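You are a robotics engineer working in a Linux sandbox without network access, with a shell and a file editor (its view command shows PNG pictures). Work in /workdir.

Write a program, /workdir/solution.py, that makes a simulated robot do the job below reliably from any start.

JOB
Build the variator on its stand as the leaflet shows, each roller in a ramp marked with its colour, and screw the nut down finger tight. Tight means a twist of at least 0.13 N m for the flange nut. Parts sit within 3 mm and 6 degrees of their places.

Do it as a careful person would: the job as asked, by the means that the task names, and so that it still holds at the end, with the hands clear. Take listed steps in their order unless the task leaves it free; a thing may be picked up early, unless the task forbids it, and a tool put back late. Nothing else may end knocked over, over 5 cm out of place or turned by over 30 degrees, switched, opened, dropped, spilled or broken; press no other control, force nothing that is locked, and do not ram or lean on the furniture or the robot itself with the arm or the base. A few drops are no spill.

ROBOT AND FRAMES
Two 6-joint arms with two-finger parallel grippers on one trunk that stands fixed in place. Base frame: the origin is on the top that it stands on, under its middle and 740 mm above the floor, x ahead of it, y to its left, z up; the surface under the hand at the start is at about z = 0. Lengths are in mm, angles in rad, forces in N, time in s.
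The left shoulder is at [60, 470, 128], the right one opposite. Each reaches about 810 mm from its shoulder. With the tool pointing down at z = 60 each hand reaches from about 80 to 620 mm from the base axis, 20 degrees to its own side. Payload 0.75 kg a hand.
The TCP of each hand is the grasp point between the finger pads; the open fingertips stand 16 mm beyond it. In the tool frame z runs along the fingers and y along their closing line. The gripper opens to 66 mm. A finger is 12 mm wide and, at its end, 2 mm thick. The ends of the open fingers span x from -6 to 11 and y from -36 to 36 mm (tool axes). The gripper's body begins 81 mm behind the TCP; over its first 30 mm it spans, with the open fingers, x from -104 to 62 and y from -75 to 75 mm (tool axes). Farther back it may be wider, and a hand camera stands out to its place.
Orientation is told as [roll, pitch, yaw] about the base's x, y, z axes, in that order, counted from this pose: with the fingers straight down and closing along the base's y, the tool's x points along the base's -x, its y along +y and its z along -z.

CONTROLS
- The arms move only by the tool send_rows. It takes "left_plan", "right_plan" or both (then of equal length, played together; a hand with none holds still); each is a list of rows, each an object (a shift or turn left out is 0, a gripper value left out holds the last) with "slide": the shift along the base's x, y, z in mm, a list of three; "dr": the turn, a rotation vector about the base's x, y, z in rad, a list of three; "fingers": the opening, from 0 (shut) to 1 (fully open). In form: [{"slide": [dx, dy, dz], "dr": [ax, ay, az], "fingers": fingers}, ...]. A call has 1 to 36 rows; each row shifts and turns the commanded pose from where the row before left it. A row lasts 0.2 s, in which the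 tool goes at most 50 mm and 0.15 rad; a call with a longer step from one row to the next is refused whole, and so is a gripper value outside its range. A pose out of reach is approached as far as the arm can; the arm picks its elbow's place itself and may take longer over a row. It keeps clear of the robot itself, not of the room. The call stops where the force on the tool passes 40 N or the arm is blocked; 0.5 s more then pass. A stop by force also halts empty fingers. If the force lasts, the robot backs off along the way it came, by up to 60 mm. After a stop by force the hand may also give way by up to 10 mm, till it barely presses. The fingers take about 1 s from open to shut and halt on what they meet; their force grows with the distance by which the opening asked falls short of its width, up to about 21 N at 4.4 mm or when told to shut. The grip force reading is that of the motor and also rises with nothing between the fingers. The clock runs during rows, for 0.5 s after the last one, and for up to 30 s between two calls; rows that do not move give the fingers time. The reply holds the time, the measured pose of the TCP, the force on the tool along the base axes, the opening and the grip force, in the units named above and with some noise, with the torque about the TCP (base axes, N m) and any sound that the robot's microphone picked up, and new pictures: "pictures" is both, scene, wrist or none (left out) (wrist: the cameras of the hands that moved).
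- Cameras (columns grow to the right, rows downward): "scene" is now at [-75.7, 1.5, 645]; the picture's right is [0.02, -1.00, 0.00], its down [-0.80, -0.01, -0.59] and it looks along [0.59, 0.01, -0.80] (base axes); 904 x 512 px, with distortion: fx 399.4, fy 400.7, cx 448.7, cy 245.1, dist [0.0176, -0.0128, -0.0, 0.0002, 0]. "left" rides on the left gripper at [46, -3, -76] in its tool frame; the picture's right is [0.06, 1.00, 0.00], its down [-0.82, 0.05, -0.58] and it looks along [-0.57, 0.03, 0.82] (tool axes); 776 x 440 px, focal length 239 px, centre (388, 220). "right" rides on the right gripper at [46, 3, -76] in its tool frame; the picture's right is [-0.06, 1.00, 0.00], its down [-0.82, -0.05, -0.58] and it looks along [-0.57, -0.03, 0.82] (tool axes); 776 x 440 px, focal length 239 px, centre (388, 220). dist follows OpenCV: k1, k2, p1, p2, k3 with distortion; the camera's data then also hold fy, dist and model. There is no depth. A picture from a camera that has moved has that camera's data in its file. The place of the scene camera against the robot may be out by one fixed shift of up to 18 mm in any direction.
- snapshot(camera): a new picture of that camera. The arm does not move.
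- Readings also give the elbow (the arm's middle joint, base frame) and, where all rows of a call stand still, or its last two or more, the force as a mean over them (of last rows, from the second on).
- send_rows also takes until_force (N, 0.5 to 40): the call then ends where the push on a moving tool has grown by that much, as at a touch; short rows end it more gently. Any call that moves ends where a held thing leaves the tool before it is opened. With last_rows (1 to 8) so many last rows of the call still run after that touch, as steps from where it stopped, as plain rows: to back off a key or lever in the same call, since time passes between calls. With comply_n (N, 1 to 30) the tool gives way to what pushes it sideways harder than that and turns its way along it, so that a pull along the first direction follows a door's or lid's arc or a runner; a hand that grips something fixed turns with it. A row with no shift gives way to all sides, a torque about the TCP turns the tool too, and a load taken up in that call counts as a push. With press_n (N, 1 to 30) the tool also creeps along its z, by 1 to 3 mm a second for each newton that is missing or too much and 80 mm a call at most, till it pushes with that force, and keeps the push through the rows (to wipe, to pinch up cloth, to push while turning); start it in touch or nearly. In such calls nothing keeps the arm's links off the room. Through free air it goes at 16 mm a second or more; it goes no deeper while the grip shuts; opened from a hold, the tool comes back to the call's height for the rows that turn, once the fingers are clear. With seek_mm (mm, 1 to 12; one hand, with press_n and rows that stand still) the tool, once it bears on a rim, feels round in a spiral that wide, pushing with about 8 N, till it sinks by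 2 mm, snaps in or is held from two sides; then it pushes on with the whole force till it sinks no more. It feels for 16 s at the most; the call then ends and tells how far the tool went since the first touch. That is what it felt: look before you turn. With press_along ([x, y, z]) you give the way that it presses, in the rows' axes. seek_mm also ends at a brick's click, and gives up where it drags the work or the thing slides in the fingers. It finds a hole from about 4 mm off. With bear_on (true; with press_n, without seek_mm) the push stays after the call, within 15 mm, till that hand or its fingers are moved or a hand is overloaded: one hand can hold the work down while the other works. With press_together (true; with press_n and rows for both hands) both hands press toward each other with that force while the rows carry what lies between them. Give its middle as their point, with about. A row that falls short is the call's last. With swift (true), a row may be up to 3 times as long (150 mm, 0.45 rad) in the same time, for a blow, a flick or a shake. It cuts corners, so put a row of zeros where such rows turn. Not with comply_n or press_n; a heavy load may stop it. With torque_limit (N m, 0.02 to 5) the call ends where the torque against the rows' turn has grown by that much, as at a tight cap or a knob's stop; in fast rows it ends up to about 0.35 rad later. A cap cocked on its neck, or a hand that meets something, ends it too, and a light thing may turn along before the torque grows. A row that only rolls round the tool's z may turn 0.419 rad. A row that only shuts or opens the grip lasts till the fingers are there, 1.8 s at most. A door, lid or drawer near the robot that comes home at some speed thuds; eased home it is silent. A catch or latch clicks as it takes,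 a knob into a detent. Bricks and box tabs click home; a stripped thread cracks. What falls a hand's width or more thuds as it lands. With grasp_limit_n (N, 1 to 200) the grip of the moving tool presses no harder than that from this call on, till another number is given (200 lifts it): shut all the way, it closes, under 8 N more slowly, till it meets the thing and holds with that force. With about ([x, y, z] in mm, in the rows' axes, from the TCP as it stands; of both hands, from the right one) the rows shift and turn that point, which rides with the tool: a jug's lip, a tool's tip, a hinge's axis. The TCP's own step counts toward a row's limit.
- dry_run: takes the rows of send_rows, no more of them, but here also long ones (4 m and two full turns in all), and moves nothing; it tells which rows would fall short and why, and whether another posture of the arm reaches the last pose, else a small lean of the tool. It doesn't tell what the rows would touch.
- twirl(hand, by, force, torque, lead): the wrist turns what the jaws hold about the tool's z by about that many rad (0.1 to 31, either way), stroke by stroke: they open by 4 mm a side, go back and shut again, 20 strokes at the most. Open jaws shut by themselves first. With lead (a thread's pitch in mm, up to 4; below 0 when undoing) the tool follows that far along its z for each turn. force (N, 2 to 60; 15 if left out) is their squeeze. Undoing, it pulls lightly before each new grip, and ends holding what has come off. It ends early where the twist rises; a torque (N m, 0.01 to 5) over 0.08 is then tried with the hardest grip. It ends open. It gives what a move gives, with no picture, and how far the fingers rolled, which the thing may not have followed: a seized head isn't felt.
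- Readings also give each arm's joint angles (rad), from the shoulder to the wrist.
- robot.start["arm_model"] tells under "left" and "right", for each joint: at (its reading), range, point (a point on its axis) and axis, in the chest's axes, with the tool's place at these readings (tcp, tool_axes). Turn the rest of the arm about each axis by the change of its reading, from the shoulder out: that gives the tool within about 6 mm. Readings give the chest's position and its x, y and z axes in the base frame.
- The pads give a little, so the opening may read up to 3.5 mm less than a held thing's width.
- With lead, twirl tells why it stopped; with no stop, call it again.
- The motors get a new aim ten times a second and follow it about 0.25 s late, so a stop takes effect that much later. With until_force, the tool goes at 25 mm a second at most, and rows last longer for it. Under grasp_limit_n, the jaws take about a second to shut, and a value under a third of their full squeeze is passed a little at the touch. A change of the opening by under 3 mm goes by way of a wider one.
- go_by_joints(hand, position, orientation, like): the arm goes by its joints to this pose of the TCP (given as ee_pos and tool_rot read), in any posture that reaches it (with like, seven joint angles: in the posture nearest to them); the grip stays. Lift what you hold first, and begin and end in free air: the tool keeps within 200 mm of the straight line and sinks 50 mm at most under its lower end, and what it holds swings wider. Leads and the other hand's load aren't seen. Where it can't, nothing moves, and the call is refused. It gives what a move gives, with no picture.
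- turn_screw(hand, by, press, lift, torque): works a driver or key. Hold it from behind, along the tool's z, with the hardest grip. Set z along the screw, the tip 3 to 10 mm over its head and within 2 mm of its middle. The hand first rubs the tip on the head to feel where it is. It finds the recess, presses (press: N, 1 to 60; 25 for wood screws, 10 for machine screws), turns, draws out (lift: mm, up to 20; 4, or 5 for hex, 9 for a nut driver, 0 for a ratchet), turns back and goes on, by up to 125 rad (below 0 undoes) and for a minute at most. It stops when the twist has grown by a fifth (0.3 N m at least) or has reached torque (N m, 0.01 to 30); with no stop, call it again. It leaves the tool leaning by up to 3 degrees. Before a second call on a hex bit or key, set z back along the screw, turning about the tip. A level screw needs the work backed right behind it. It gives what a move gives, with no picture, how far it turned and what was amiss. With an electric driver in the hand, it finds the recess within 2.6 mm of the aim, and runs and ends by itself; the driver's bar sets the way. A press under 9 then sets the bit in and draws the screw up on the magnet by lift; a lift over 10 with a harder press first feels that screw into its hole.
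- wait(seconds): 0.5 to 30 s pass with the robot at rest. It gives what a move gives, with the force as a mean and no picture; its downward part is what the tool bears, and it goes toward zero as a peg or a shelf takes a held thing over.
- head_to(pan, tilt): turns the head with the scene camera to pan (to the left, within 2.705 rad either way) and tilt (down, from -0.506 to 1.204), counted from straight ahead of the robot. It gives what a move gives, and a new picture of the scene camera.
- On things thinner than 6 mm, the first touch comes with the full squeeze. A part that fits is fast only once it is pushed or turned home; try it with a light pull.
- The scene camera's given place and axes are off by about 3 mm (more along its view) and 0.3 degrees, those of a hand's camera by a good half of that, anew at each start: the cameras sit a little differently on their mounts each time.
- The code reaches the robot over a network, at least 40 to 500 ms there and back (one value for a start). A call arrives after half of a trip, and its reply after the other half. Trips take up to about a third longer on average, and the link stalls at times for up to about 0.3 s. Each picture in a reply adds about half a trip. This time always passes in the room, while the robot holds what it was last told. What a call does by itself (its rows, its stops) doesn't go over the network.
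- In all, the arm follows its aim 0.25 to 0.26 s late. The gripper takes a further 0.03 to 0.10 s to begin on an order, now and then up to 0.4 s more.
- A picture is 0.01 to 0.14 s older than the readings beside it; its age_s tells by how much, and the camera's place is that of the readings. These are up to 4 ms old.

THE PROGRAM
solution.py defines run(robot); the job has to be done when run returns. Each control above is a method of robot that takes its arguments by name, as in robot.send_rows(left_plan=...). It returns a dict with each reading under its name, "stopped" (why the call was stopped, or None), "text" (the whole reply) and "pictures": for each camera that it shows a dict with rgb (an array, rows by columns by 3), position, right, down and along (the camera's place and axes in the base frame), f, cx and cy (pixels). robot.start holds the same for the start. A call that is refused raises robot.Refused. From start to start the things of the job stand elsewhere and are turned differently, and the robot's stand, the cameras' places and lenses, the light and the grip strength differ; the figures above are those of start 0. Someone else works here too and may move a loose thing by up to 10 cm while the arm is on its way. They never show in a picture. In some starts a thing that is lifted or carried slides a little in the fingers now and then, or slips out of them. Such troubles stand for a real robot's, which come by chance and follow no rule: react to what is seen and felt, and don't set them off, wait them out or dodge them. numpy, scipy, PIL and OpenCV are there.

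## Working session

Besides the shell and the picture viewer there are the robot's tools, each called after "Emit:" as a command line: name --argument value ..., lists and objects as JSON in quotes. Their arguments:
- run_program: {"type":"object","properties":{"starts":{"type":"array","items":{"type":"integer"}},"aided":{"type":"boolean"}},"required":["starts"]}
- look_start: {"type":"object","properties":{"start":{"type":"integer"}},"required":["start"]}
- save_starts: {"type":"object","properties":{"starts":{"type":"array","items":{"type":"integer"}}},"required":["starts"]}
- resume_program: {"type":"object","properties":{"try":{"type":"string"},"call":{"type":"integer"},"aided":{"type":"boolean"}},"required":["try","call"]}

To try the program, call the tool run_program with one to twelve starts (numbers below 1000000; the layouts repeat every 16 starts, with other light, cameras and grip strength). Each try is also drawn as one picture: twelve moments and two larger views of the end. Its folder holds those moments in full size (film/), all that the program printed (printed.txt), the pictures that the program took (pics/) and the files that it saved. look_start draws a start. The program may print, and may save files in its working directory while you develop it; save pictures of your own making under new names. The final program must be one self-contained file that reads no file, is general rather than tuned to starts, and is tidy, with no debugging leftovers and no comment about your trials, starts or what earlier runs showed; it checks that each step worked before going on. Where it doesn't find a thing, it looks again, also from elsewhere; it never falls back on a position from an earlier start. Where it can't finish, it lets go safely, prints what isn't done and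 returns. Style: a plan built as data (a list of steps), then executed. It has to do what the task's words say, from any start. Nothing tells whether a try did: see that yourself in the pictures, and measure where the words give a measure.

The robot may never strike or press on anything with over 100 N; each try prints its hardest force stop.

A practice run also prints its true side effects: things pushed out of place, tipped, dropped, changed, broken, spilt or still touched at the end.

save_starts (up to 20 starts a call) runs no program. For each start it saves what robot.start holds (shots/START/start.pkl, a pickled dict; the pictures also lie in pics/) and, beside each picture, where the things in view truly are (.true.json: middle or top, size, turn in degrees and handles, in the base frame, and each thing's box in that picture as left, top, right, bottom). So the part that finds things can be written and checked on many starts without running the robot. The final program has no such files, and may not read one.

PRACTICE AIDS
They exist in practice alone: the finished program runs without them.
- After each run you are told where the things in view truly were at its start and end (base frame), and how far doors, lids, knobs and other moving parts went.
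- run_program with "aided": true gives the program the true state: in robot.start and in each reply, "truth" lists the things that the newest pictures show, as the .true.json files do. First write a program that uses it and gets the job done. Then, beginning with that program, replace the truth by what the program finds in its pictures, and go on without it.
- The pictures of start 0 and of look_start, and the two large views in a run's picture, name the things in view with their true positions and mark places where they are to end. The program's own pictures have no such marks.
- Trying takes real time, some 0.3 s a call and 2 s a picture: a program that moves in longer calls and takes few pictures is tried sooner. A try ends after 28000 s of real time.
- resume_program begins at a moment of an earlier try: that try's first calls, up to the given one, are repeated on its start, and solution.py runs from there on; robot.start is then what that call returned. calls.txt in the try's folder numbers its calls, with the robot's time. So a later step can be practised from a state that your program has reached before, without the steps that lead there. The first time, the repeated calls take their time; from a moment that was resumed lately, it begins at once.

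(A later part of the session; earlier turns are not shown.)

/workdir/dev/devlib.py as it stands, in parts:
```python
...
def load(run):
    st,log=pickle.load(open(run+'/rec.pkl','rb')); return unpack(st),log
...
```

```bash
cd /workdir; cat src/8_job.py; cat dev/hooks.py; cat dev/dog.sh
```

```text
# ---------------------------------------------------------------- building the variator

LEAFLET_SPIN = -90 * DEG                                       # the leaflet has a red ramp on the right
THIRD = 120 * DEG
RAMP_ENTRY, RAMP_REST, RAMP_HEIGHT = 29.5, 27.6, 16.4          # a roller's middle in the pulley's frame
PITCH = 1.25
STROKE = 2.6                                                   # the last joint swings this far each way
TIGHT = 0.13


class Builder(Cell):
    """The steps of the job. Each has a check that goes by what the right hand sees or feels."""

    def __init__(self, robot):
        super().__init__(robot)
        self.twist = 0.0

    def on_stand(self, height, spin=0.0):
        """A pose on the stand's axis, turned by the spin against the uppermost thing on it."""
        return self.landmark.pose @ upright((height - self.landmark.seat) * Z, spin)

    def take_bearings(self, view, slack=1.5):
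        """Measures the uppermost thing on the stand anew."""
        shape, pose, _ = self.landmark
        fit = fit_shape(view, shape, pose, [slack, slack, 1, 0.004, 0.004, 0.05], (4 * slack, 6, 4, 3, 2, 2))
        if fit.share > 0.8 * FOUND and fit.count > 40:
            self.landmark = self.landmark._replace(pose=upright(fit.pose.p, fit.pose.yaw))
        return fit

    def view_past_load(self, arm):
        view = arm.look()
        kind, held, _ = arm.hold
        view.hide((arm.pose @ held).points(cylinder(kind.radius, kind.height)))
        return view

    def view_stand(self, spot, lean=0.0):
        """Looks at a spot on the stand, turning the wrist no more than need be."""
        arm = self.right
        self.call_up(arm)
        swivel = np.clip(wrap(yaw_of(arm.pose) - arm.bearing(spot)), -1.6, 1.6) if lean == 0 else 0.0
        tool = self.planner.viewpoint(arm, spot, 55, swivel, lean)
        if tool is None:
            raise Failed("the right hand cannot look at the stand")
        self.travel(arm, tool, FULL_OPENING, look=True)
        return arm.look()

    def handiest(self, seats):
        """Of these equal poses for the held part, the one that turns the wrist least."""
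        arm = self.right
        return min(seats, key=lambda seat: abs(wrap(yaw_of(seat @ arm.hold.pose.inverse()) - arm.bearing(seat.p))))

    # -- fitting a part

    def gap(self, seat):
        """How far the held part is above this pose."""
        return float(((self.right.pose @ self.right.hold.pose).p - seat.p)[2])

    def steer(self, part, **manner):
        self.right.move(part @ self.right.hold.pose.inverse(), **manner)

    def feel_in(self, seat, gap):
        """Circles with a light push until the part, which has met an edge, sinks."""
        arm = self.right
        spin = 2.5 * DEG if arm.hold.kind is PLATE else 0.0
        for radius in (0.8, 1.6, 2.6):
            for a in np.arange(7) * 60 * DEG:
                part = Pose(seat.p + radius * toward(a) + (gap - 5) * Z, turn(spin * np.cos(2 * a) * radius * Z) @ seat.R)
                self.steer(part, pace=1.5, free=False)
                if self.gap(seat) < gap - 2.5:
                    return
        raise Failed(f"the {arm.hold.kind.name} does not go in")

    def lower(self, seat):
        """Lowers the held part, stage by stage, until it bears on its seat."""
        gap = self.gap(seat)
        for _ in range(20):
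            aim = gap - 8 if gap > 8 else -3.0
            self.steer(seat.shifted(aim * Z), pace=4.0, free=False)
            gap = self.gap(seat)
            if aim < 0 and gap < 2.5:
                return
            if gap > aim + 4:
                self.check_hold(self.right)
                gap = self.gap(seat)
                if gap > 2.5:
                    self.feel_in(seat, gap)
                    gap = self.gap(seat)
        raise Failed(f"the {self.right.hold.kind.name} does not reach its seat")

    def fit_in(self, seat_of, entry):
        """Brings the held part to its seat, which it begins to enter from this far above."""
        arm = self.right
        self.travel(arm, seat_of().shifted((entry + 12) * Z) @ arm.hold.pose.inverse(), look=True)
        for tries_left in (2, 1, 0):
            self.check_hold(arm)
            self.take_bearings(self.view_past_load(arm))
            seat = seat_of()
            self.steer(seat.shifted((entry + 3) * Z), pace=6.0)
            arm.settle(seat.shifted((entry + 3) * Z) @ arm.hold.pose.inverse())
            try:
                return self.lower(seat)
            except Failed:
                if not arm.hold:
                    raise
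                self.steer(seat.shifted((entry + 12) * Z), pace=5.0, free=False, look=True)
                if not tries_left:
                    raise

    def mount(self, kind):
        """Slides the sleeve, the pulley or the ramp plate down the shaft."""
        self.fetch(kind)
        spins = np.arange(0, 2 * np.pi, 10 * DEG if kind is SLEEVE else THIRD)
        if kind is PULLEY:
            spins += LEAFLET_SPIN - self.landmark.pose.yaw
        spin = self.handiest([self.on_stand(kind.seat, a) for a in spins]).yaw - self.landmark.pose.yaw
        self.fit_in(lambda: self.on_stand(kind.seat, spin), kind.entry - kind.seat)
        self.let_go(self.right, 13, 25)

    def is_mounted(self, kind):
        view = self.view_stand(self.on_stand(PLATE.seat).p, 0.3)
        spins = [0] if kind is SLEEVE else range(0, 120, 6)
        seats = [self.on_stand(kind.seat, a * DEG) for a in spins]
        fit = best_fit(view, kind.shape, seats, 2, [1, 1, 3, 0.02, 0.02, 0.1])
        if fit.share < FOUND or abs(fit.pose.p[2] - seats[0].p[2]) > 2.5:
            return False
        spin = wrap(fit.pose.yaw - self.landmark.pose.yaw, THIRD)
        if kind is PLATE and abs(spin) > 4 * DEG:
            return False
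        if kind is SLEEVE:
            self.landmark = self.landmark._replace(shape=sleeved_stand)
        else:
            self.landmark = Landmark(pulley if kind is PULLEY else covered_pulley, self.on_stand(kind.seat, spin), kind.seat)
        self.take_bearings(view)
        self.loose.remove(kind)
        self.bench.fixtures.append(Post(self.bench.stand.p, kind.radius, BOARD[2] + kind.seat + kind.height - 12 * (kind is PLATE)))
        return True

    # -- the rollers

    def in_ramp(self, ramp, radius):
        """Where a roller's middle is in this ramp, with x pointing outward; ramps count from a red one."""
        return self.on_stand(PULLEY.seat + RAMP_HEIGHT, ramp * 60 * DEG) @ upright(radius * X)

    def lay_roller(self, kind, ramp):
        self.fetch(kind)
        arm = self.right
        about_face = abs(wrap(self.in_ramp(ramp, 0).yaw - arm.bearing(self.bench.stand.p))) > np.pi / 2

        def seat_of():
            middle = self.in_ramp(ramp, RAMP_ENTRY)
            R = tool_turn(middle.yaw + about_face * np.pi) @ arm.hold.pose.R
            return Pose(middle.p - kind.height / 2 * R[:, 2], R)

        self.fit_in(seat_of, 10)
        self.let_go(arm, 9, 25)

    def is_laid(self, kind, ramp):
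        view = self.view_stand(self.in_ramp(ramp, RAMP_REST).p)
        self.take_bearings(view)
        middle = self.in_ramp(ramp, RAMP_REST)
        seat = middle @ Pose(-kind.height / 2 * Y, turn(-np.pi / 2 * X))
        fit = best_fit(view, kind.shape, [seat], 4, [3, 3, 1, 0.03, 0.03, 0.1])
        off = middle.inverse().points(middle_of(kind, fit.pose))
        if fit.share < 0.7 * FOUND or np.any(abs(off) > [6, 2.8, 2.5]):
            return False
        self.loose.remove(kind)
        return True

    # -- the nut

    def see_nut(self, view):
        """The nut on the shaft, or None."""
        poses = [self.on_stand(height, a * DEG) for height in np.arange(NUT.seat, SHAFT_TOP, 2.0) for a in range(0, 60, 10)]
        fit = best_fit(view, nut, poses, 1, [0.5, 0.5, 3, 0.01, 0.01, 0.2])
        return fit.pose if fit.share > 0.7 * FOUND else None

    def start_nut(self):
        """Sets the nut on the shaft's end and gives it its first turns."""
        self.fetch(NUT)
        arm, rest = self.right, SHAFT_TOP - 5.3
        spin = self.handiest([self.on_stand(rest, a * DEG) for a in range(0, 360, 10)]).yaw - self.landmark.pose.yaw
        self.fit_in(lambda: self.on_stand(rest, spin), SHAFT_TOP - rest)
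        arm.move(arm.pose.shifted(-5 * Z), pace=3.0, free=False)
        arm.roll(STROKE + 0.2 - arm.order[5], 0.12, torque_limit=0.25)
        arm.relax()
        arm.set_fingers(30)

    def nut_is_on(self):
        pose = self.see_nut(self.view_stand(self.on_stand(NUT.seat).p))
        if pose and NUT in self.loose:
            self.loose.remove(NUT)
        return pose is not None

    def grip_nut(self):
        """Takes the nut by two flats, with the wrist wound back; gives its height over its seat."""
        arm = self.right
        if norm(flat(arm.pose.p - self.landmark.pose.p)) > 4 or arm.pose.tilt < np.pi - 0.1 or arm.pose.p[2] > 110:
            above = Pose(self.on_stand(SHAFT_TOP + 32).p, tool_turn(arm.bearing(self.bench.stand.p) + 1.5))
            self.travel(arm, above, 32)
        arm.roll(-STROKE - arm.order[5], 0.41, look=True)
        view = arm.look()
        self.take_bearings(view)
        pose = self.see_nut(view)
        if pose is None:
            raise Failed("the nut is not seen on the shaft")
        yaw = yaw_of(arm.pose)
        yaw += wrap(pose.yaw + np.pi / 2 - yaw + 0.2, 60 * DEG) - 0.2
        tool = Pose(pose.p + (NUT.grip - NUT.depth + FINGERTIP[2]) * Z, tool_turn(yaw))
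        arm.move(tool, pace=6.0)
        arm.settle(tool, 0.8)
        arm.set_fingers(0)
        if abs(arm.width - NUT.width + 0.7) > 2:
            arm.set_fingers(30)
            raise Failed("the fingers did not close well on the nut")
        return pose.p[2] - self.on_stand(NUT.seat).p[2]

    def tighten_nut(self):
        """Screws the nut down, stroke by stroke, until the twist has grown well past the least."""
        arm, idle = self.right, []
        for _ in range(16):
            height = self.grip_nut()
            end = STROKE + 0.15
            if height > 5:
                arm.move(arm.pose.shifted(-3 * Z), pace=3.0, free=False)
            while arm.order[5] < end - 0.01:
                stopped = arm.roll(min(end - arm.order[5], 2.0), 0.14 if height > 2.5 else 0.07, torque_limit=0.2)
                if stopped or arm.twist > np.median(idle or [0.05]) + 0.15:
                    break
                idle.append(arm.twist)
            else:
                arm.relax()
                arm.set_fingers(30)
                continue
            for _ in range(8):
                self.twist = arm.twist - np.median(idle or [0.05])
                if self.twist > 2.2 * TIGHT or arm.order[5] > arm.limits[5, 1] - 0.08:
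                    break
                arm.roll(0.03, 0.015)
            arm.relax()
            arm.set_fingers(30)
            if self.twist > 1.7 * TIGHT:
                return arm.move(arm.pose.shifted(25 * Z), pace=10.0, free=False)
        raise Failed("the nut does not come tight")

    def nut_is_tight(self):
        view = self.view_stand(self.on_stand(NUT.seat).p, 0.45)
        self.take_bearings(view)
        pose = self.see_nut(view)
        return pose is not None and pose.p[2] < self.on_stand(NUT.seat + 1.8).p[2] and self.twist > TIGHT

    # -- beginning and end

    def get_ready(self):
        self.survey()
        self.call_up(self.right)

    def is_ready(self):
        return len(self.right.sightings) >= 2

    def clear_hands(self):
        for arm in self.arms:
            if arm.hold:
                self.put_aside(arm)
            self.park(arm)

    def hands_are_clear(self):
        return all(not arm.hold and arm.pose.p[2] > 150 for arm in self.arms)


# ---------------------------------------------------------------- the plan

Step = namedtuple("Step", "title action check arguments")

PLAN = [
    Step("find the stand and the parts", Builder.get_ready, Builder.is_ready, ()),
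    Step("slide the sleeve onto the shaft", Builder.mount, Builder.is_mounted, (SLEEVE,)),
    Step("slide the pulley onto the sleeve", Builder.mount, Builder.is_mounted, (PULLEY,)),
    *(Step(f"lay {kind.name} {n + 1} in a ramp of its colour", Builder.lay_roller, Builder.is_laid, (kind, 2 * n + first))
      for first, kind in enumerate(ROLLERS) for n in range(3)),
    Step("set the ramp plate on, its slides over the ribs", Builder.mount, Builder.is_mounted, (PLATE,)),
    Step("start the flange nut on the thread", Builder.start_nut, Builder.nut_is_on, ()),
    Step("screw the flange nut down finger tight", Builder.tighten_nut, Builder.nut_is_tight, ()),
    Step("take the hands clear", Builder.clear_hands, Builder.hands_are_clear, ()),
]
TRIES = 5


def carry_out(builder, step):
    """Tries a step until its check passes, and tells whether it did."""
    for _ in range(TRIES):
        try:
            step.action(builder, *step.arguments)
        except (Failed, builder.robot.Refused) as trouble:
            print(f"{step.title}: {trouble}")
        try:
            if not any(arm.hold for arm in builder.arms) and step.check(builder, *step.arguments):
                return True
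        except (Failed, builder.robot.Refused) as trouble:
            print(f"checking '{step.title}': {trouble}")
    return False


def run(robot):
    builder = Builder(robot)
    for number, step in enumerate(PLAN):
        if not carry_out(builder, step):
            carry_out(builder, PLAN[-1])
            print("Not done: " + "; ".join(step.title for step in PLAN[number:-1] or [step]))
            return
    print(f"The variator is built; the nut took {builder.twist:.2f} N m.")


# ======== development harness (not part of the final program)
import signal, pickle, traceback, glob, os, sys, time, functools
np.set_printoptions(precision=1,suppress=True,linewidth=200)
cv2.setNumThreads(1)
REPLAY=None
class Recorder:
    def __init__(s,robot):
        s.r=robot; s.Refused=getattr(robot,'Refused',KeyError); s.log=[]; s.t=0; s.old=[]; s.truth=[]
        if REPLAY:
            st,log=pickle.load(open(glob.glob('/workdir/runs/'+REPLAY[0]+'*')[0]+'/rec.pkl','rb')); s.st=st; s.start=s.unpack(st); s.old=log[:REPLAY[1]]
        else: s.start=robot.start; s.st=s.pack(s.start,'start')
    def pack(s,r,tag):
        r=dict(r); out={}
        for k,p in (r.get('pictures') or {}).items():
            f=os.path.abspath(f'rec/{tag}_{k}.png'); os.makedirs('rec',exist_ok=True); cv2.imwrite(f,p['rgb'][...,::-1],[cv2.IMWRITE_PNG_COMPRESSION,1]); out[k]={**p,'rgb':f}
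        r['pictures']=out; return r
    def unpack(s,r):
        r=dict(r); r['pictures']={k:{**p,'rgb':cv2.imread(p['rgb'])[...,::-1].copy()} for k,p in r['pictures'].items()}; return r
    def __getattr__(s,name):
        def f(**a):
            n=len(s.log); signal.setitimer(signal.ITIMER_PROF,90)
            if s.t>1500: raise SystemError('too long')
            if n<len(s.old):
                assert s.old[n][0]==name,(n,name,s.old[n][0]); s.log.append(s.old[n]); r=s.unpack(s.old[n][2])
                if n+1==len(s.old): print('---- live')
            else:
                r=getattr(s.r,name)(**a); s.log.append((name,a,s.pack(r,n+1)))
                if n%10==0: s.dump()
            s.t=r.get('t',s.t); s.last=r
            if r.get('truth'): s.truth=r['truth']
            if r.get('stopped'): say('STOPPED',r['stopped'])
            if r.get('sound'): say('SOUND',r['sound'])
            return r
        return f
    def dump(s): pickle.dump((s.st,s.log),open('rec.pkl','wb'))
REC=None; DEPTH=[0]; FITS=[]
def say(*a): print('%4d %3d'%(REC.t,len(REC.log)),'  '*DEPTH[0],*a,flush=True)
def show(x):
    if isinstance(x,Kind): return x.name
    if isinstance(x,Arm): return x.side
    if isinstance(x,Fit): return 'fit%s sh%.2f n%d'%(show(x.pose),x.share,x.count)
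    if isinstance(x,Pose): return '%s<t%.0f y%.0f>'%(x.p,min(x.tilt,np.pi-x.tilt)/DEG,(yaw_of(x) if x.tilt>2 else x.yaw if x.tilt<1.2 else heading(x.axis))/DEG)
    if isinstance(x,View) or callable(x): return ''
    if isinstance(x,(tuple,list)): return '('+' '.join(map(show,x))+')'
    if isinstance(x,float): return '%.2f'%x
    return str(x)
def traced(cls,name,after=None,quiet=False):
    f=getattr(cls,name)
    @functools.wraps(f)
    def g(self,*a,**k):
        if not quiet: say(name,*map(show,a))
        DEPTH[0]+=1
        try: r=f(self,*a,**k)
        except Failed as e: say('FAILED',e); raise
        finally: DEPTH[0]-=1
        if quiet or r is not None or after: say(name,'->',show(r) if r is not None else '',after(self,*a) if after else '')
        return r
    setattr(cls,name,g); return g
def watched(name):
    f=globals()[name]
    def g(view,what,*a,**k):
        g0=getattr(watched,'inside',0); watched.inside=g0+1
        try: r=f(view,what,*a,**k)
        finally: watched.inside=g0
        if not g0 and view.rgb.shape[0]==440 and not (callable(what) and 'fingertips' in what.__qualname__ and r.share>.8):
            sh=what.shape if isinstance(what,Kind) else what; nm=what.name if isinstance(what,Kind) else next((k.name for k in ROLLERS if k.shape is sh),sh.__name__)
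            pic=next(p['pictures'] for _,_,p in REC.log[::-1] if any(k!='scene' for k in p['pictures'])); pic=next(v for k,v in pic.items() if k!='scene')
            FITS.append((len(REC.log),nm,pic,tuple(view.camera),cv2.imencode('.png',(view.clear*255).astype(np.uint8))[1],tuple(r.pose),r.share))
            g1=a[0] if name!='best_fit' else a[0][0]
            say('#%d'%(len(FITS)-1),nm,show(r),'d',r.pose.p-(g1.p if isinstance(g1,Pose) else g1))
        return r
    globals()[name]=g
def truth(name): return [(t['centre'],t.get('yaw'),t.get('tilt')) for t in REC.truth if name in t['name']]
def instrument():
    global PLAN
    for n in('fit_shape','best_fit','search'): watched(n)
    for n in('inspect','pick','set_down','put_aside','feel_in'): traced(Builder,n)
    traced(Builder,'survey',lambda s,*a:' '.join(k[:3]+k[-2:]+':'+''.join('%d,%d;'%(p[0],p[1]) for p in v[:4]) for k,v in s.bench.spots.items()))
    traced(Builder,'lower',lambda s,seat:'gap %.1f %s'%(s.gap(seat),truth(s.right.hold.kind.name.split()[-1]) if s.right.hold.kind not in ROLLERS else ''))
    traced(Builder,'grip_nut',lambda s:'w %.1f %s'%(s.right.width,truth('nut')),True)
    traced(Planner,'transfer',quiet=True)
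    traced(Arm,'calibrate',lambda s,c:'%s %s'%(s.errors[:6]/DEG,s.errors[6:12]),True)
    traced(Arm,'set_fingers',lambda s,o:'%s w %.1f'%(round(o),s.width),True)
    traced(Arm,'roll',lambda s,*a:'q %.2f lag %.3f twist %.2f z %.1f'%(s.q[5],s.order[5]-s.q[5],s.twist,s.pose.p[2]),True)
    new={}
    for st in PLAN:
        for f in(st.action,st.check):
            if f.__name__ not in new: new[f.__name__]=traced(Builder,f.__name__)
    PLAN=[st._replace(action=new[st.action.__name__],check=new[st.check.__name__]) for st in PLAN]
run0=run
def run(robot):
    global REC
    REC=Recorder(robot); out=sys.stdout; sys.stdout=open('out.txt','w'); t0=time.process_time()
    def hang(*a): raise SystemError('hang')
    signal.signal(signal.SIGPROF,hang); signal.setitimer(signal.ITIMER_PROF,90)
    try: instrument(); run0(REC)
    except Exception: traceback.print_exc(file=sys.stdout)
    signal.setitimer(signal.ITIMER_PROF,0); import resource; print('cpu %.0f mem %d'%(time.process_time()-t0,resource.getrusage(0).ru_maxrss//1000))
    sys.stdout.close(); sys.stdout=out; REC.dump(); pickle.dump(FITS,open('fits.pkl','wb'))
#!/bin/sh
# stops one of my own solution processes if it has burnt over 500 s of CPU (an endless loop)
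while true; do
  for p in $(pgrep -u agent -f python); do
    esac
  done
  echo "$(date +%T) $(free -m | awk 'NR==2{print $3}') $(pgrep -u agent -f python | wc -l)" >> /workdir/v/mem2.txt
  sleep 30
done
```

```bash
cd /workdir; ls runs/019_start0 runs/019_start0/film; for s in 3 7 11 13 14 21 25; do echo "=== $s"; grep -vE "^ *[0-9]+ +[0-9]+ " runs/019_start$s/out.txt; grep -E "FAILED|feel_in|False|SOUND|STOPPED stopped.*(40 N|blocked)" runs/019_start$s/out.txt | cut -c1-200; done
```

```text
runs/019_start0:
calls.txt
film
film.png
fits.pkl
out.txt
pics
printed.txt
rec
rec.pkl
solution.py

runs/019_start0/film:
00_0s.png
01_4s.png
02_12s.png
03_22s.png
04_28s.png
05_33s.png
06_33s.png
07_39s.png
08_44s.png
09_49s.png
10_56s.png
11_56s.png
=== 3
The variator is built; the nut took 0.34 N m.
cpu 20 mem 199
  72  29      feel_in [283.8 -56.3  26.7]<t0 y-10> 24.97
 290 126      feel_in [262.  -37.   49.9]<t90 y-120> 9.61
 339 149      feel_in [290.3 -86.5  50.1]<t90 y179> 2.69
 389 170        FAILED the red roller does not go in
 389 170      FAILED the red roller does not go in
 524 235      feel_in [313.6 -64.8  50.2]<t90 y-121> 11.42
 697 313    roll -> False q 2.80 lag 0.002 twist 0.09 z 102.2
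 712 318      roll -> False q -2.59 lag -0.009 twist 0.05 z 118.3
 723 323    roll -> False q -0.43 lag 0.002 twist 0.02 z 102.5
 727 324    roll -> False q 1.57 lag 0.008 twist 0.05 z 102.1
 729 325    roll -> False q 2.75 lag 0.001 twist 0.01 z 101.8
 736 328      roll -> False q -2.58 lag -0.021 twist 0.02 z 103.1
 749 334    roll -> False q -0.42 lag 0.005 twist 0.05 z 100.5
 753 335    roll -> False q 1.57 lag 0.009 twist 0.07 z 100.0
 756 336    roll -> False q 2.75 lag 0.001 twist 0.00 z 99.8
 762 339      roll -> False q -2.58 lag -0.022 twist 0.03 z 101.8
 772 343    roll -> False q -0.67 lag 0.001 twist 0.08 z 101.2
 776 344    roll -> False q 1.31 lag 0.016 twist 0.05 z 100.7
 779 345    roll -> False q 2.75 lag 0.001 twist 0.02 z 100.4
 785 348      roll -> False q -2.58 lag -0.024 twist 0.00 z 102.2
 801 356    roll -> False q -0.56 lag 0.001 twist 0.07 z 99.3
 805 357    roll -> False q 1.43 lag 0.013 twist 0.06 z 99.2
 808 358    roll -> False q 2.75 lag 0.002 twist 0.07 z 99.0
 815 361      roll -> False q -2.58 lag -0.023 twist 0.00 z 102.2
 822 364    roll -> False q -0.63 lag 0.007 twist 0.03 z 99.5
 826 365    roll -> False q 1.35 lag 0.022 twist 0.06 z 99.1
 829 366    roll -> False q 2.74 lag 0.006 twist 0.03 z 98.7
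 835 369      roll -> False q -2.57 lag -0.027 twist 0.00 z 99.5
 853 376    roll -> False q -0.45 lag 0.011 twist 0.04 z 97.7
 860 377    roll -> False q 1.55 lag 0.020 twist 0.06 z 96.7
 864 378    roll -> False q 2.74 lag 0.008 twist 0.02 z 96.5
 870 381      roll -> False q -2.58 lag -0.023 twist 0.03 z 96.8
 882 384    roll -> False q -0.61 lag 0.004 twist 0.08 z 97.4
 889 385    roll -> False q 1.37 lag 0.029 twist 0.16 z 96.8
 893 387    roll -> False q 1.71 lag 0.030 twist 0.29 z 96.7
 895 388    roll -> False q 1.74 lag 0.036 twist 0.39 z 96.7
=== 7
slide the pulley onto the sleeve: the pulley slipped out of the right hand
slide the pulley onto the sleeve: the pulley slipped out of the right hand
The variator is built; the nut took 0.32 N m.
cpu 31 mem 197
 105  54      feel_in [292.9 -51.6  26.6]<t0 y-10> 20.28
 200 106      FAILED the pulley slipped out of the right hand
 200 106    FAILED the pulley slipped out of the right hand
 203 107  is_mounted -> False 
 237 125      FAILED the pulley slipped out of the right hand
 237 125    FAILED the pulley slipped out of the right hand
 240 126  is_mounted -> False 
 492 273      feel_in [269.8 -70.1  50.1]<t90 y119> 2.68
 534 294        FAILED the green roller does not go in
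 534 294      FAILED the green roller does not go in
 634 354      feel_in [293.6 -49.8  52.8]<t0 y150> 10.76
 691 385    roll -> False q 2.79 lag 0.008 twist 0.08 z 102.8
 704 390      roll -> False q -2.60 lag -0.004 twist 0.00 z 124.2
 713 395    roll -> False q -0.42 lag 0.013 twist 0.05 z 104.3
 717 396    roll -> False q 1.59 lag 0.004 twist 0.05 z 103.9
 719 397    roll -> False q 2.75 lag 0.000 twist 0.03 z 103.9
 724 400      roll -> False q -2.58 lag -0.016 twist 0.01 z 103.5
 732 404    roll -> False q -0.60 lag 0.004 twist 0.04 z 102.2
 735 405    roll -> False q 1.39 lag 0.009 twist 0.08 z 101.9
 738 406    roll -> False q 2.75 lag -0.001 twist 0.01 z 101.2
 743 409      roll -> False q -2.58 lag -0.019 twist 0.04 z 101.1
 758 418    roll -> False q -0.42 lag 0.002 twist 0.01 z 101.6
 761 419    roll -> False q 1.58 lag 0.002 twist 0.02 z 101.2
 763 420    roll -> False q 2.74 lag 0.006 twist 0.03 z 101.3
 769 423      roll -> False q -2.58 lag -0.024 twist 0.01 z 101.0
 781 430    roll -> False q -0.41 lag 0.002 twist 0.08 z 100.3
 784 431    roll -> False q 1.59 lag 0.009 twist 0.07 z 100.0
 787 432    roll -> False q 2.75 lag 0.002 twist 0.06 z 99.7
 792 435      roll -> False q -2.58 lag -0.024 twist 0.03 z 101.6
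 800 439    roll -> False q -0.34 lag -0.000 twist 0.04 z 99.6
 803 440    roll -> False q 1.65 lag 0.011 twist 0.06 z 99.2
 805 441    roll -> False q 2.75 lag 0.003 twist 0.02 z 99.1
 811 444      roll -> False q -2.58 lag -0.023 twist 0.01 z 101.0
 826 452    roll -> False q -0.62 lag 0.002 twist 0.04 z 97.9
 833 453    roll -> False q 1.37 lag 0.012 twist 0.11 z 97.5
 837 454    roll -> False q 2.74 lag 0.007 twist 0.06 z 97.5
 842 457      roll -> False q -2.58 lag -0.020 twist 0.05 z 99.8
 857 464    roll -> False q -0.45 lag 0.010 twist 0.08 z 97.3
 866 466    roll -> False q 1.40 lag 0.027 twist 0.26 z 97.1
 867 467    roll -> False q 1.43 lag 0.030 twist 0.37 z 97.1
=== 11
The variator is built; the nut took 0.43 N m.
cpu 19 mem 194
 262 134      feel_in [263.4 -42.6  49.9]<t90 y-121> 9.97
 594 307    roll -> False q 2.80 lag 0.003 twist 0.08 z 102.4
 608 312      roll -> False q -2.59 lag -0.014 twist 0.01 z 119.9
 624 321    roll -> False q -0.48 lag 0.019 twist 0.04 z 102.2
 628 322    roll -> False q 1.53 lag 0.001 twist 0.06 z 101.7
 630 323    roll -> False q 2.75 lag -0.003 twist 0.02 z 101.6
 636 326      roll -> False q -2.58 lag -0.021 twist 0.03 z 101.8
 650 334    roll -> False q -0.51 lag 0.014 twist 0.06 z 100.0
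 654 335    roll -> False q 1.50 lag 0.007 twist 0.04 z 99.9
 656 336    roll -> False q 2.75 lag -0.003 twist 0.03 z 99.7
 662 339      roll -> False q -2.58 lag -0.020 twist 0.03 z 101.0
 670 343    roll -> False q -0.53 lag 0.014 twist 0.04 z 99.3
 674 344    roll -> False q 1.48 lag 0.002 twist 0.06 z 99.1
 677 345    roll -> False q 2.75 lag -0.005 twist 0.05 z 99.0
 682 348      roll -> False q -2.58 lag -0.017 twist 0.06 z 100.5
 689 351    roll -> False q -0.54 lag 0.013 twist 0.07 z 99.3
 693 352    roll -> False q 1.47 lag 0.005 twist 0.01 z 98.8
 696 353    roll -> False q 2.76 lag -0.007 twist 0.03 z 98.6
 701 356      roll -> False q -2.57 lag -0.027 twist 0.02 z 102.3
 710 359    roll -> False q -0.46 lag 0.005 twist 0.06 z 97.3
 717 360    roll -> False q 1.54 lag 0.001 twist 0.02 z 96.7
 721 361    roll -> False q 2.76 lag -0.011 twist 0.04 z 96.5
 727 364      roll -> False q -2.56 lag -0.039 twist 0.05 z 101.0
 738 368    roll -> False q -0.40 lag 0.009 twist 0.07 z 97.4
 744 369    roll -> False q 1.60 lag 0.007 twist 0.04 z 96.8
 748 370    roll -> False q 2.76 lag -0.010 twist 0.01 z 96.7
 754 373      roll -> False q -2.56 lag -0.035 twist 0.02 z 101.5
 763 376    roll -> False q -0.58 lag 0.011 twist 0.06 z 95.4
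 770 377    roll -> False q 1.41 lag 0.018 twist 0.15 z 94.8
 777 379    roll -> False q 2.25 lag 0.034 twist 0.22 z 94.7
 778 380    roll -> False q 2.27 lag 0.049 twist 0.46 z 94.7
=== 13
set the ramp plate on, its slides over the ribs: the ramp plate does not go in
The variator is built; the nut took 0.31 N m.
cpu 21 mem 190
 476 225      feel_in [338.3 -65.4  49.9]<t90 y-122> 11.05
 529 250      feel_in [310.3 -56.3  52.5]<t0 y150> 9.85
 576 271        FAILED the ramp plate does not go in
 576 271      FAILED the ramp plate does not go in
 598 283      feel_in [310.3 -56.3  52.5]<t0 y150> 9.08
 647 304        FAILED the ramp plate does not go in
 647 304      FAILED the ramp plate does not go in
 669 316      feel_in [310.3 -56.3  52.5]<t0 y150> 8.70
 718 337        FAILED the ramp plate does not go in
 718 337      FAILED the ramp plate does not go in
 721 338    FAILED the ramp plate does not go in
 773 364      feel_in [310.3 -56.3  52.5]<t0 y30> 7.47
 828 389    roll -> False q 2.79 lag 0.008 twist 0.07 z 102.0
 843 394      roll -> False q -2.58 lag -0.017 twist 0.02 z 118.3
 856 400    roll -> False q -0.48 lag 0.002 twist 0.00 z 101.4
 860 401    roll -> False q 1.51 lag 0.007 twist 0.04 z 101.0
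 862 402    roll -> False q 2.74 lag 0.005 twist 0.06 z 100.7
 869 405      roll -> False q -2.58 lag -0.018 twist 0.02 z 101.1
 878 409    roll -> False q -0.44 lag 0.006 twist 0.08 z 100.9
 882 410    roll -> False q 1.55 lag 0.013 twist 0.08 z 100.2
 884 411    roll -> False q 2.74 lag 0.008 twist 0.00 z 100.0
 890 414      roll -> False q -2.58 lag -0.025 twist 0.03 z 101.3
 903 420    roll -> False q -0.59 lag 0.009 twist 0.06 z 100.7
 907 421    roll -> False q 1.40 lag 0.016 twist 0.04 z 100.0
 910 422    roll -> False q 2.74 lag 0.005 twist 0.02 z 99.9
 916 425      roll -> False q -2.57 lag -0.028 twist 0.01 z 101.2
 925 429    roll -> False q -0.42 lag 0.010 twist 0.07 z 100.4
 928 430    roll -> False q 1.58 lag 0.009 twist 0.06 z 99.8
 931 431    roll -> False q 2.75 lag 0.003 twist 0.03 z 100.0
 937 434      roll -> False q -2.57 lag -0.026 twist 0.01 z 102.2
 950 440    roll -> False q -0.55 lag 0.008 twist 0.06 z 99.4
 954 441    roll -> False q 1.43 lag 0.023 twist 0.07 z 98.9
 956 442    roll -> False q 2.75 lag 0.003 twist 0.05 z 98.4
 962 445      roll -> False q -2.57 lag -0.031 twist 0.00 z 100.4
 973 448    roll -> False q -0.58 lag 0.002 twist 0.08 z 98.2
 979 449    roll -> False q 1.41 lag 0.011 twist 0.04 z 97.6
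 984 450    roll -> False q 2.76 lag -0.008 twist 0.02 z 97.2
 990 453      roll -> False q -2.56 lag -0.036 twist 0.03 z 97.0
1004 458    roll -> False q -0.51 lag -0.001 twist 0.04 z 96.7
1011 459    roll -> False q 1.45 lag 0.038 twist 0.27 z 96.0
1013 460    roll -> False q 1.49 lag 0.034 twist 0.24 z 96.0
1014 461    roll -> False q 1.51 lag 0.041 twist 0.28 z 96.0
1015 462    roll -> False q 1.54 lag 0.038 twist 0.29 z 95.9
1016 463    roll -> False q 1.58 lag 0.033 twist 0.26 z 96.1
1018 464    roll -> False q 1.60 lag 0.038 twist 0.26 z 96.0
1019 465    roll -> False q 1.64 lag 0.034 twist 0.30 z 96.1
1021 466    roll -> False q 1.67 lag 0.036 twist 0.26 z 96.0
1022 467    roll -> False q 1.70 lag 0.032 twist 0.23 z 95.9
1027 470      roll -> False q -2.57 lag -0.029 twist 0.02 z 93.1
1036 475    roll -> False q -2.58 lag 0.028 twist 0.27 z 95.6
1037 476    roll -> False q -2.55 lag 0.032 twist 0.32 z 95.6
1038 477    roll -> False q -2.52 lag 0.032 twist 0.35 z 95.6
=== 14
The variator is built; the nut took 0.30 N m.
cpu 19 mem 197
 244 131      feel_in [276.5 -55.   50. ]<t90 y60> 9.63
 543 306    roll -> False q 2.79 lag 0.009 twist 0.06 z 101.8
 556 311      roll -> False q -2.60 lag -0.004 twist 0.01 z 119.0
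 566 317    roll -> False q -0.35 lag 0.012 twist 0.10 z 102.3
 570 318    roll -> False q 1.65 lag 0.009 twist 0.03 z 102.1
 572 319    roll -> False q 2.74 lag 0.008 twist 0.01 z 102.0
 578 322      roll -> False q -2.59 lag -0.006 twist 0.03 z 102.3
 585 326    roll -> False q -0.49 lag 0.009 twist 0.06 z 99.2
 589 327    roll -> False q 1.50 lag 0.015 twist 0.06 z 98.7
 591 328    roll -> False q 2.74 lag 0.010 twist 0.03 z 98.5
 597 331      roll -> False q -2.58 lag -0.015 twist 0.01 z 99.5
 607 337    roll -> False q -0.63 lag 0.016 twist 0.06 z 99.9
 611 338    roll -> False q 1.36 lag 0.025 twist 0.04 z 99.5
 613 339    roll -> False q 2.74 lag 0.006 twist 0.02 z 99.3
 618 342      roll -> False q -2.58 lag -0.016 twist 0.03 z 103.0
 629 348    roll -> False q -0.43 lag 0.007 twist 0.04 z 98.9
 633 349    roll -> False q 1.56 lag 0.016 twist 0.07 z 98.4
 635 350    roll -> False q 2.74 lag 0.008 twist 0.02 z 98.2
 640 353      roll -> False q -2.58 lag -0.021 twist 0.02 z 100.7
 652 360    roll -> False q -0.57 lag 0.007 twist 0.07 z 97.7
 655 361    roll -> False q 1.43 lag 0.014 twist 0.03 z 97.4
 658 362    roll -> False q 2.75 lag 0.005 twist 0.01 z 96.9
 663 365      roll -> False q -2.58 lag -0.022 twist 0.05 z 102.0
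 674 369    roll -> False q -0.57 lag 0.005 twist 0.04 z 98.7
 680 370    roll -> False q 1.42 lag 0.012 twist 0.05 z 97.8
 684 371    roll -> False q 2.75 lag -0.003 twist 0.03 z 97.5
 689 374      roll -> False q -2.57 lag -0.030 twist 0.03 z 94.9
 700 378    roll -> False q -0.52 lag 0.001 twist 0.04 z 96.4
 707 379    roll -> False q 1.44 lag 0.042 twist 0.29 z 96.0
 708 380    roll -> False q 1.47 lag 0.043 twist 0.34 z 96.0
=== 21
slide the pulley onto the sleeve: the pulley is no longer where it was seen
lay green roller 1 in a ramp of its colour: the right hand cannot reach [299. -11.  88.]
screw the flange nut down finger tight: the fingers did not close well on the nut
The variator is built; the nut took 0.31 N m.
cpu 26 mem 201
 129  58      FAILED the pulley is no longer where it was seen
 129  58    FAILED the pulley is no longer where it was seen
 137  60  is_mounted -> False 
 388 201      feel_in [305.1 -22.5  50.4]<t90 y178> 8.48
 388 201        FAILED the right hand cannot reach [300. -11.  70.]
 388 201      FAILED the right hand cannot reach [300. -11.  70.]
 388 201    FAILED the right hand cannot reach [299. -11.  88.]
 573 308    roll -> False q 2.80 lag 0.000 twist 0.10 z 101.7
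 586 313      roll -> False q -2.59 lag -0.014 twist 0.01 z 125.6
 601 321    roll -> False q -0.49 lag 0.006 twist 0.09 z 103.8
 604 322    roll -> False q 1.52 lag 0.001 twist 0.06 z 103.3
 607 323    roll -> False q 2.75 lag 0.001 twist 0.01 z 103.1
 612 326      roll -> False q -2.58 lag -0.022 twist 0.02 z 102.7
 621 331    roll -> False q -0.45 lag 0.007 twist 0.09 z 101.9
 624 332    roll -> False q 1.54 lag 0.011 twist 0.00 z 101.2
 627 333    roll -> False q 2.76 lag -0.005 twist 0.03 z 100.9
 632 336      roll -> False q -2.57 lag -0.026 twist 0.02 z 101.3
 639 339    roll -> False q -0.56 lag 0.009 twist 0.05 z 99.4
 642 340    roll -> False q 1.44 lag 0.010 twist 0.03 z 99.0
 645 341    roll -> False q 2.75 lag 0.001 twist 0.07 z 98.9
 650 344      roll -> False q -2.58 lag -0.022 twist 0.01 z 100.7
 655 348      FAILED the fingers did not close well on the nut
 655 348    FAILED the fingers did not close well on the nut
 661 349  nut_is_tight -> False 
 666 351      roll -> False q -2.58 lag -0.017 twist 0.03 z 118.0
 677 357    roll -> False q -0.51 lag 0.016 twist 0.06 z 99.0
 681 358    roll -> False q 1.49 lag 0.016 twist 0.03 z 98.5
 683 359    roll -> False q 2.75 lag -0.000 twist 0.02 z 98.3
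 688 362      roll -> False q -2.58 lag -0.018 twist 0.01 z 101.8
 698 365    roll -> False q -0.55 lag 0.013 twist 0.13 z 96.9
 704 366    roll -> False q 1.45 lag 0.014 twist 0.05 z 96.2
 709 367    roll -> False q 2.75 lag -0.001 twist 0.05 z 96.0
 714 370      roll -> False q -2.57 lag -0.031 twist 0.00 z 100.3
 724 374    roll -> False q -0.44 lag 0.006 twist 0.09 z 97.2
 731 375    roll -> False q 1.56 lag 0.004 twist 0.03 z 96.4
 735 376    roll -> False q 2.75 lag -0.004 twist 0.03 z 96.1
 740 379      roll -> False q -2.57 lag -0.026 twist 0.03 z 100.7
 749 382    roll -> False q -0.46 lag 0.007 twist 0.06 z 97.6
 758 384    roll -> False q 1.42 lag 0.030 twist 0.31 z 97.3
 759 385    roll -> False q 1.44 lag 0.037 twist 0.36 z 97.3
=== 25
set the ramp plate on, its slides over the ribs: the ramp plate slipped out of the right hand
The variator is built; the nut took 0.25 N m.
cpu 28 mem 193
 468 231      feel_in [321.9 -72.9  50. ]<t90 y-122> 11.01
 515 255      FAILED the ramp plate slipped out of the right hand
 515 255    FAILED the ramp plate slipped out of the right hand
 518 256  is_mounted -> False 
 569 282      feel_in [294.  -63.8  52.9]<t0 y32> 8.56
 613 306      feel_in [293.7 -64.2  82.2]<t0 y92> 5.24
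 629 312    roll -> False q 2.80 lag -0.004 twist 0.03 z 101.9
 643 317      roll -> False q -2.59 lag -0.013 twist 0.01 z 126.8
 655 323    roll -> False q -0.46 lag 0.012 twist 0.06 z 102.3
 658 324    roll -> False q 1.56 lag -0.006 twist 0.04 z 102.3
 661 325    roll -> False q 2.75 lag -0.004 twist 0.03 z 102.1
 667 328      roll -> False q -2.59 lag -0.013 twist 0.01 z 102.9
 676 333    roll -> False q -0.52 lag 0.018 twist 0.08 z 101.2
 680 334    roll -> False q 1.50 lag 0.002 twist 0.03 z 100.7
 683 335    roll -> False q 2.75 lag 0.001 twist 0.00 z 100.7
 688 338      roll -> False q -2.58 lag -0.020 twist 0.03 z 100.3
 700 344    roll -> False q -0.60 lag 0.015 twist 0.02 z 100.0
 703 345    roll -> False q 1.41 lag 0.000 twist 0.01 z 99.6
 706 346    roll -> False q 2.76 lag -0.006 twist 0.01 z 99.4
 712 349      roll -> False q -2.58 lag -0.025 twist 0.00 z 100.4
 723 355    roll -> False q -0.48 lag 0.018 twist 0.09 z 99.4
 727 356    roll -> False q 1.54 lag 0.001 twist 0.03 z 98.9
 730 357    roll -> False q 2.76 lag -0.007 twist 0.02 z 98.8
 735 360      roll -> False q -2.57 lag -0.032 twist 0.03 z 103.1
 748 365    roll -> False q -0.49 lag 0.015 twist 0.03 z 97.8
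 755 366    roll -> False q 1.51 lag 0.007 twist 0.05 z 97.1
 759 367    roll -> False q 2.76 lag -0.014 twist 0.01 z 97.0
 765 370      roll -> False q -2.57 lag -0.033 twist 0.04 z 102.8
 777 374    roll -> False q -0.58 lag 0.022 twist 0.08 z 97.8
 783 375    roll -> False q 1.42 lag 0.014 twist 0.02 z 97.2
 788 376    roll -> False q 2.76 lag -0.007 twist 0.08 z 96.9
 793 379      roll -> False q -2.57 lag -0.029 twist 0.00 z 104.3
 811 387    roll -> False q -0.54 lag 0.025 twist 0.07 z 96.8
 818 388    roll -> False q 1.46 lag 0.028 twist 0.23 z 96.1
 820 389    roll -> False q 1.48 lag 0.036 twist 0.29 z 96.1
 821 390    roll -> False q 1.52 lag 0.026 twist 0.25 z 96.1
 822 391    roll -> False q 1.55 lag 0.027 twist 0.23 z 96.1
 823 392    roll -> False q 1.59 lag 0.019 twist 0.19 z 96.0
 824 393    roll -> False q 1.61 lag 0.022 twist 0.24 z 96.1
 825 394    roll -> False q 1.65 lag 0.016 twist 0.22 z 96.1
 826 395    roll -> False q 1.67 lag 0.025 twist 0.19 z 96.1
 827 396    roll -> False q 1.71 lag 0.017 twist 0.15 z 96.2
 832 399      roll -> False q -2.56 lag -0.038 twist 0.05 z 101.7
 847 408    roll -> False q -1.71 lag 0.025 twist 0.25 z 97.8
 848 409    roll -> False q -1.68 lag 0.030 twist 0.30 z 97.8
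 849 410    roll -> False q -1.64 lag 0.022 twist 0.31 z 97.9
 850 411    roll -> False q -1.62 lag 0.025 twist 0.25 z 97.9
 851 412    roll -> False q -1.59 lag 0.023 twist 0.25 z 97.8
 852 413    roll -> False q -1.56 lag 0.024 twist 0.29 z 97.9
 853 414    roll -> False q -1.53 lag 0.023 twist 0.28 z 97.8
 855 415    roll -> False q -1.49 lag 0.020 twist 0.25 z 97.8
```

```bash
cd /workdir; python - <<'E'
import pickle,numpy as np
st,log=pickle.load(open('runs/019_start0/rec.pkl','rb'))
for i,(n,a,r) in enumerate(log[:12]):
    print(i+1,n,[k for k in a],{k:r.get(k) for k in('t','left_ee_pos','right_ee_pos','left_elbow','right_elbow','stopped')})
E
```

```text
1 send_rows ['pictures', 'right_plan'] {'t': 2.3, 'left_ee_pos': [289.8, -2.0, 224.1], 'right_ee_pos': [329.3, -468.4, 201.1], 'left_elbow': [177.2, 233.9, 283.3], 'right_elbow': [31.8, -467.3, 432.0], 'stopped': None}
2 send_rows ['pictures', 'left_plan'] {'t': 3.2, 'left_ee_pos': [288.9, -0.7, 223.0], 'right_ee_pos': [329.3, -468.4, 201.0], 'left_elbow': [177.4, 232.5, 279.0], 'right_elbow': [31.8, -467.3, 432.0], 'stopped': None}
3 head_to ['pan', 'tilt'] {'t': 4.4, 'left_ee_pos': [289.2, -1.0, 223.9], 'right_ee_pos': [329.3, -468.5, 200.9], 'left_elbow': [172.9, 230.7, 282.2], 'right_elbow': [31.8, -467.3, 432.0], 'stopped': None}
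4 send_rows ['pictures', 'left_plan'] {'t': 9.3, 'left_ee_pos': [289.3, -1.0, 223.2], 'right_ee_pos': [329.2, -468.7, 200.6], 'left_elbow': [175.9, 229.0, 281.3], 'right_elbow': [31.8, -467.3, 432.0], 'stopped': None}
5 send_rows ['pictures', 'right_plan'] {'t': 12.4, 'left_ee_pos': [292.8, 1.9, 222.9], 'right_ee_pos': [308.8, -129.7, 160.8], 'left_elbow': [178.9, 233.3, 280.2], 'right_elbow': [136.5, -364.4, 406.2], 'stopped': None}
6 send_rows ['pictures', 'right_plan'] {'t': 16.4, 'left_ee_pos': [290.2, -0.4, 222.4], 'right_ee_pos': [291.8, -165.1, 132.6], 'left_elbow': [176.7, 233.6, 278.7], 'right_elbow': [100.0, -423.8, 428.2], 'stopped': None}
7 send_rows ['pictures', 'right_plan'] {'t': 21.9, 'left_ee_pos': [298.1, 4.4, 222.5], 'right_ee_pos': [275.1, -122.3, 127.3], 'left_elbow': [179.0, 233.0, 280.7], 'right_elbow': [118.4, -356.7, 404.9], 'stopped': None}
8 send_rows ['pictures', 'left_plan'] {'t': 23.4, 'left_ee_pos': [298.2, 4.5, 222.7], 'right_ee_pos': [275.3, -122.2, 127.3], 'left_elbow': [183.3, 232.7, 276.1], 'right_elbow': [118.4, -356.7, 404.9], 'stopped': None}
9 send_rows ['pictures', 'right_plan'] {'t': 26.7, 'left_ee_pos': [292.8, 7.8, 224.5], 'right_ee_pos': [219.1, -117.3, 101.4], 'left_elbow': [176.0, 235.9, 286.2], 'right_elbow': [106.4, -355.9, 409.1], 'stopped': 'stopped in row 14 (right hand): the arm was blocked (hand on the other arm); the commanded pose is now the measured one'}
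10 send_rows ['pictures', 'left_plan'] {'t': 27.7, 'left_ee_pos': [291.5, 6.7, 225.3], 'right_ee_pos': [218.9, -117.8, 101.0], 'left_elbow': [177.4, 231.4, 281.0], 'right_elbow': [108.7, -356.6, 406.2], 'stopped': None}
11 send_rows ['pictures', 'right_plan'] {'t': 30.3, 'left_ee_pos': [307.4, 24.1, 239.8], 'right_ee_pos': [290.3, -83.9, 86.7], 'left_elbow': [185.2, 243.5, 291.4], 'right_elbow': [129.0, -358.5, 403.5], 'stopped': None}
12 send_rows ['pictures', 'left_plan'] {'t': 31.3, 'left_ee_pos': [307.3, 23.9, 239.8], 'right_ee_pos': [290.2, -84.2, 86.9], 'left_elbow': [183.2, 243.0, 290.7], 'right_elbow': [129.0, -358.5, 403.5], 'stopped': None}
```

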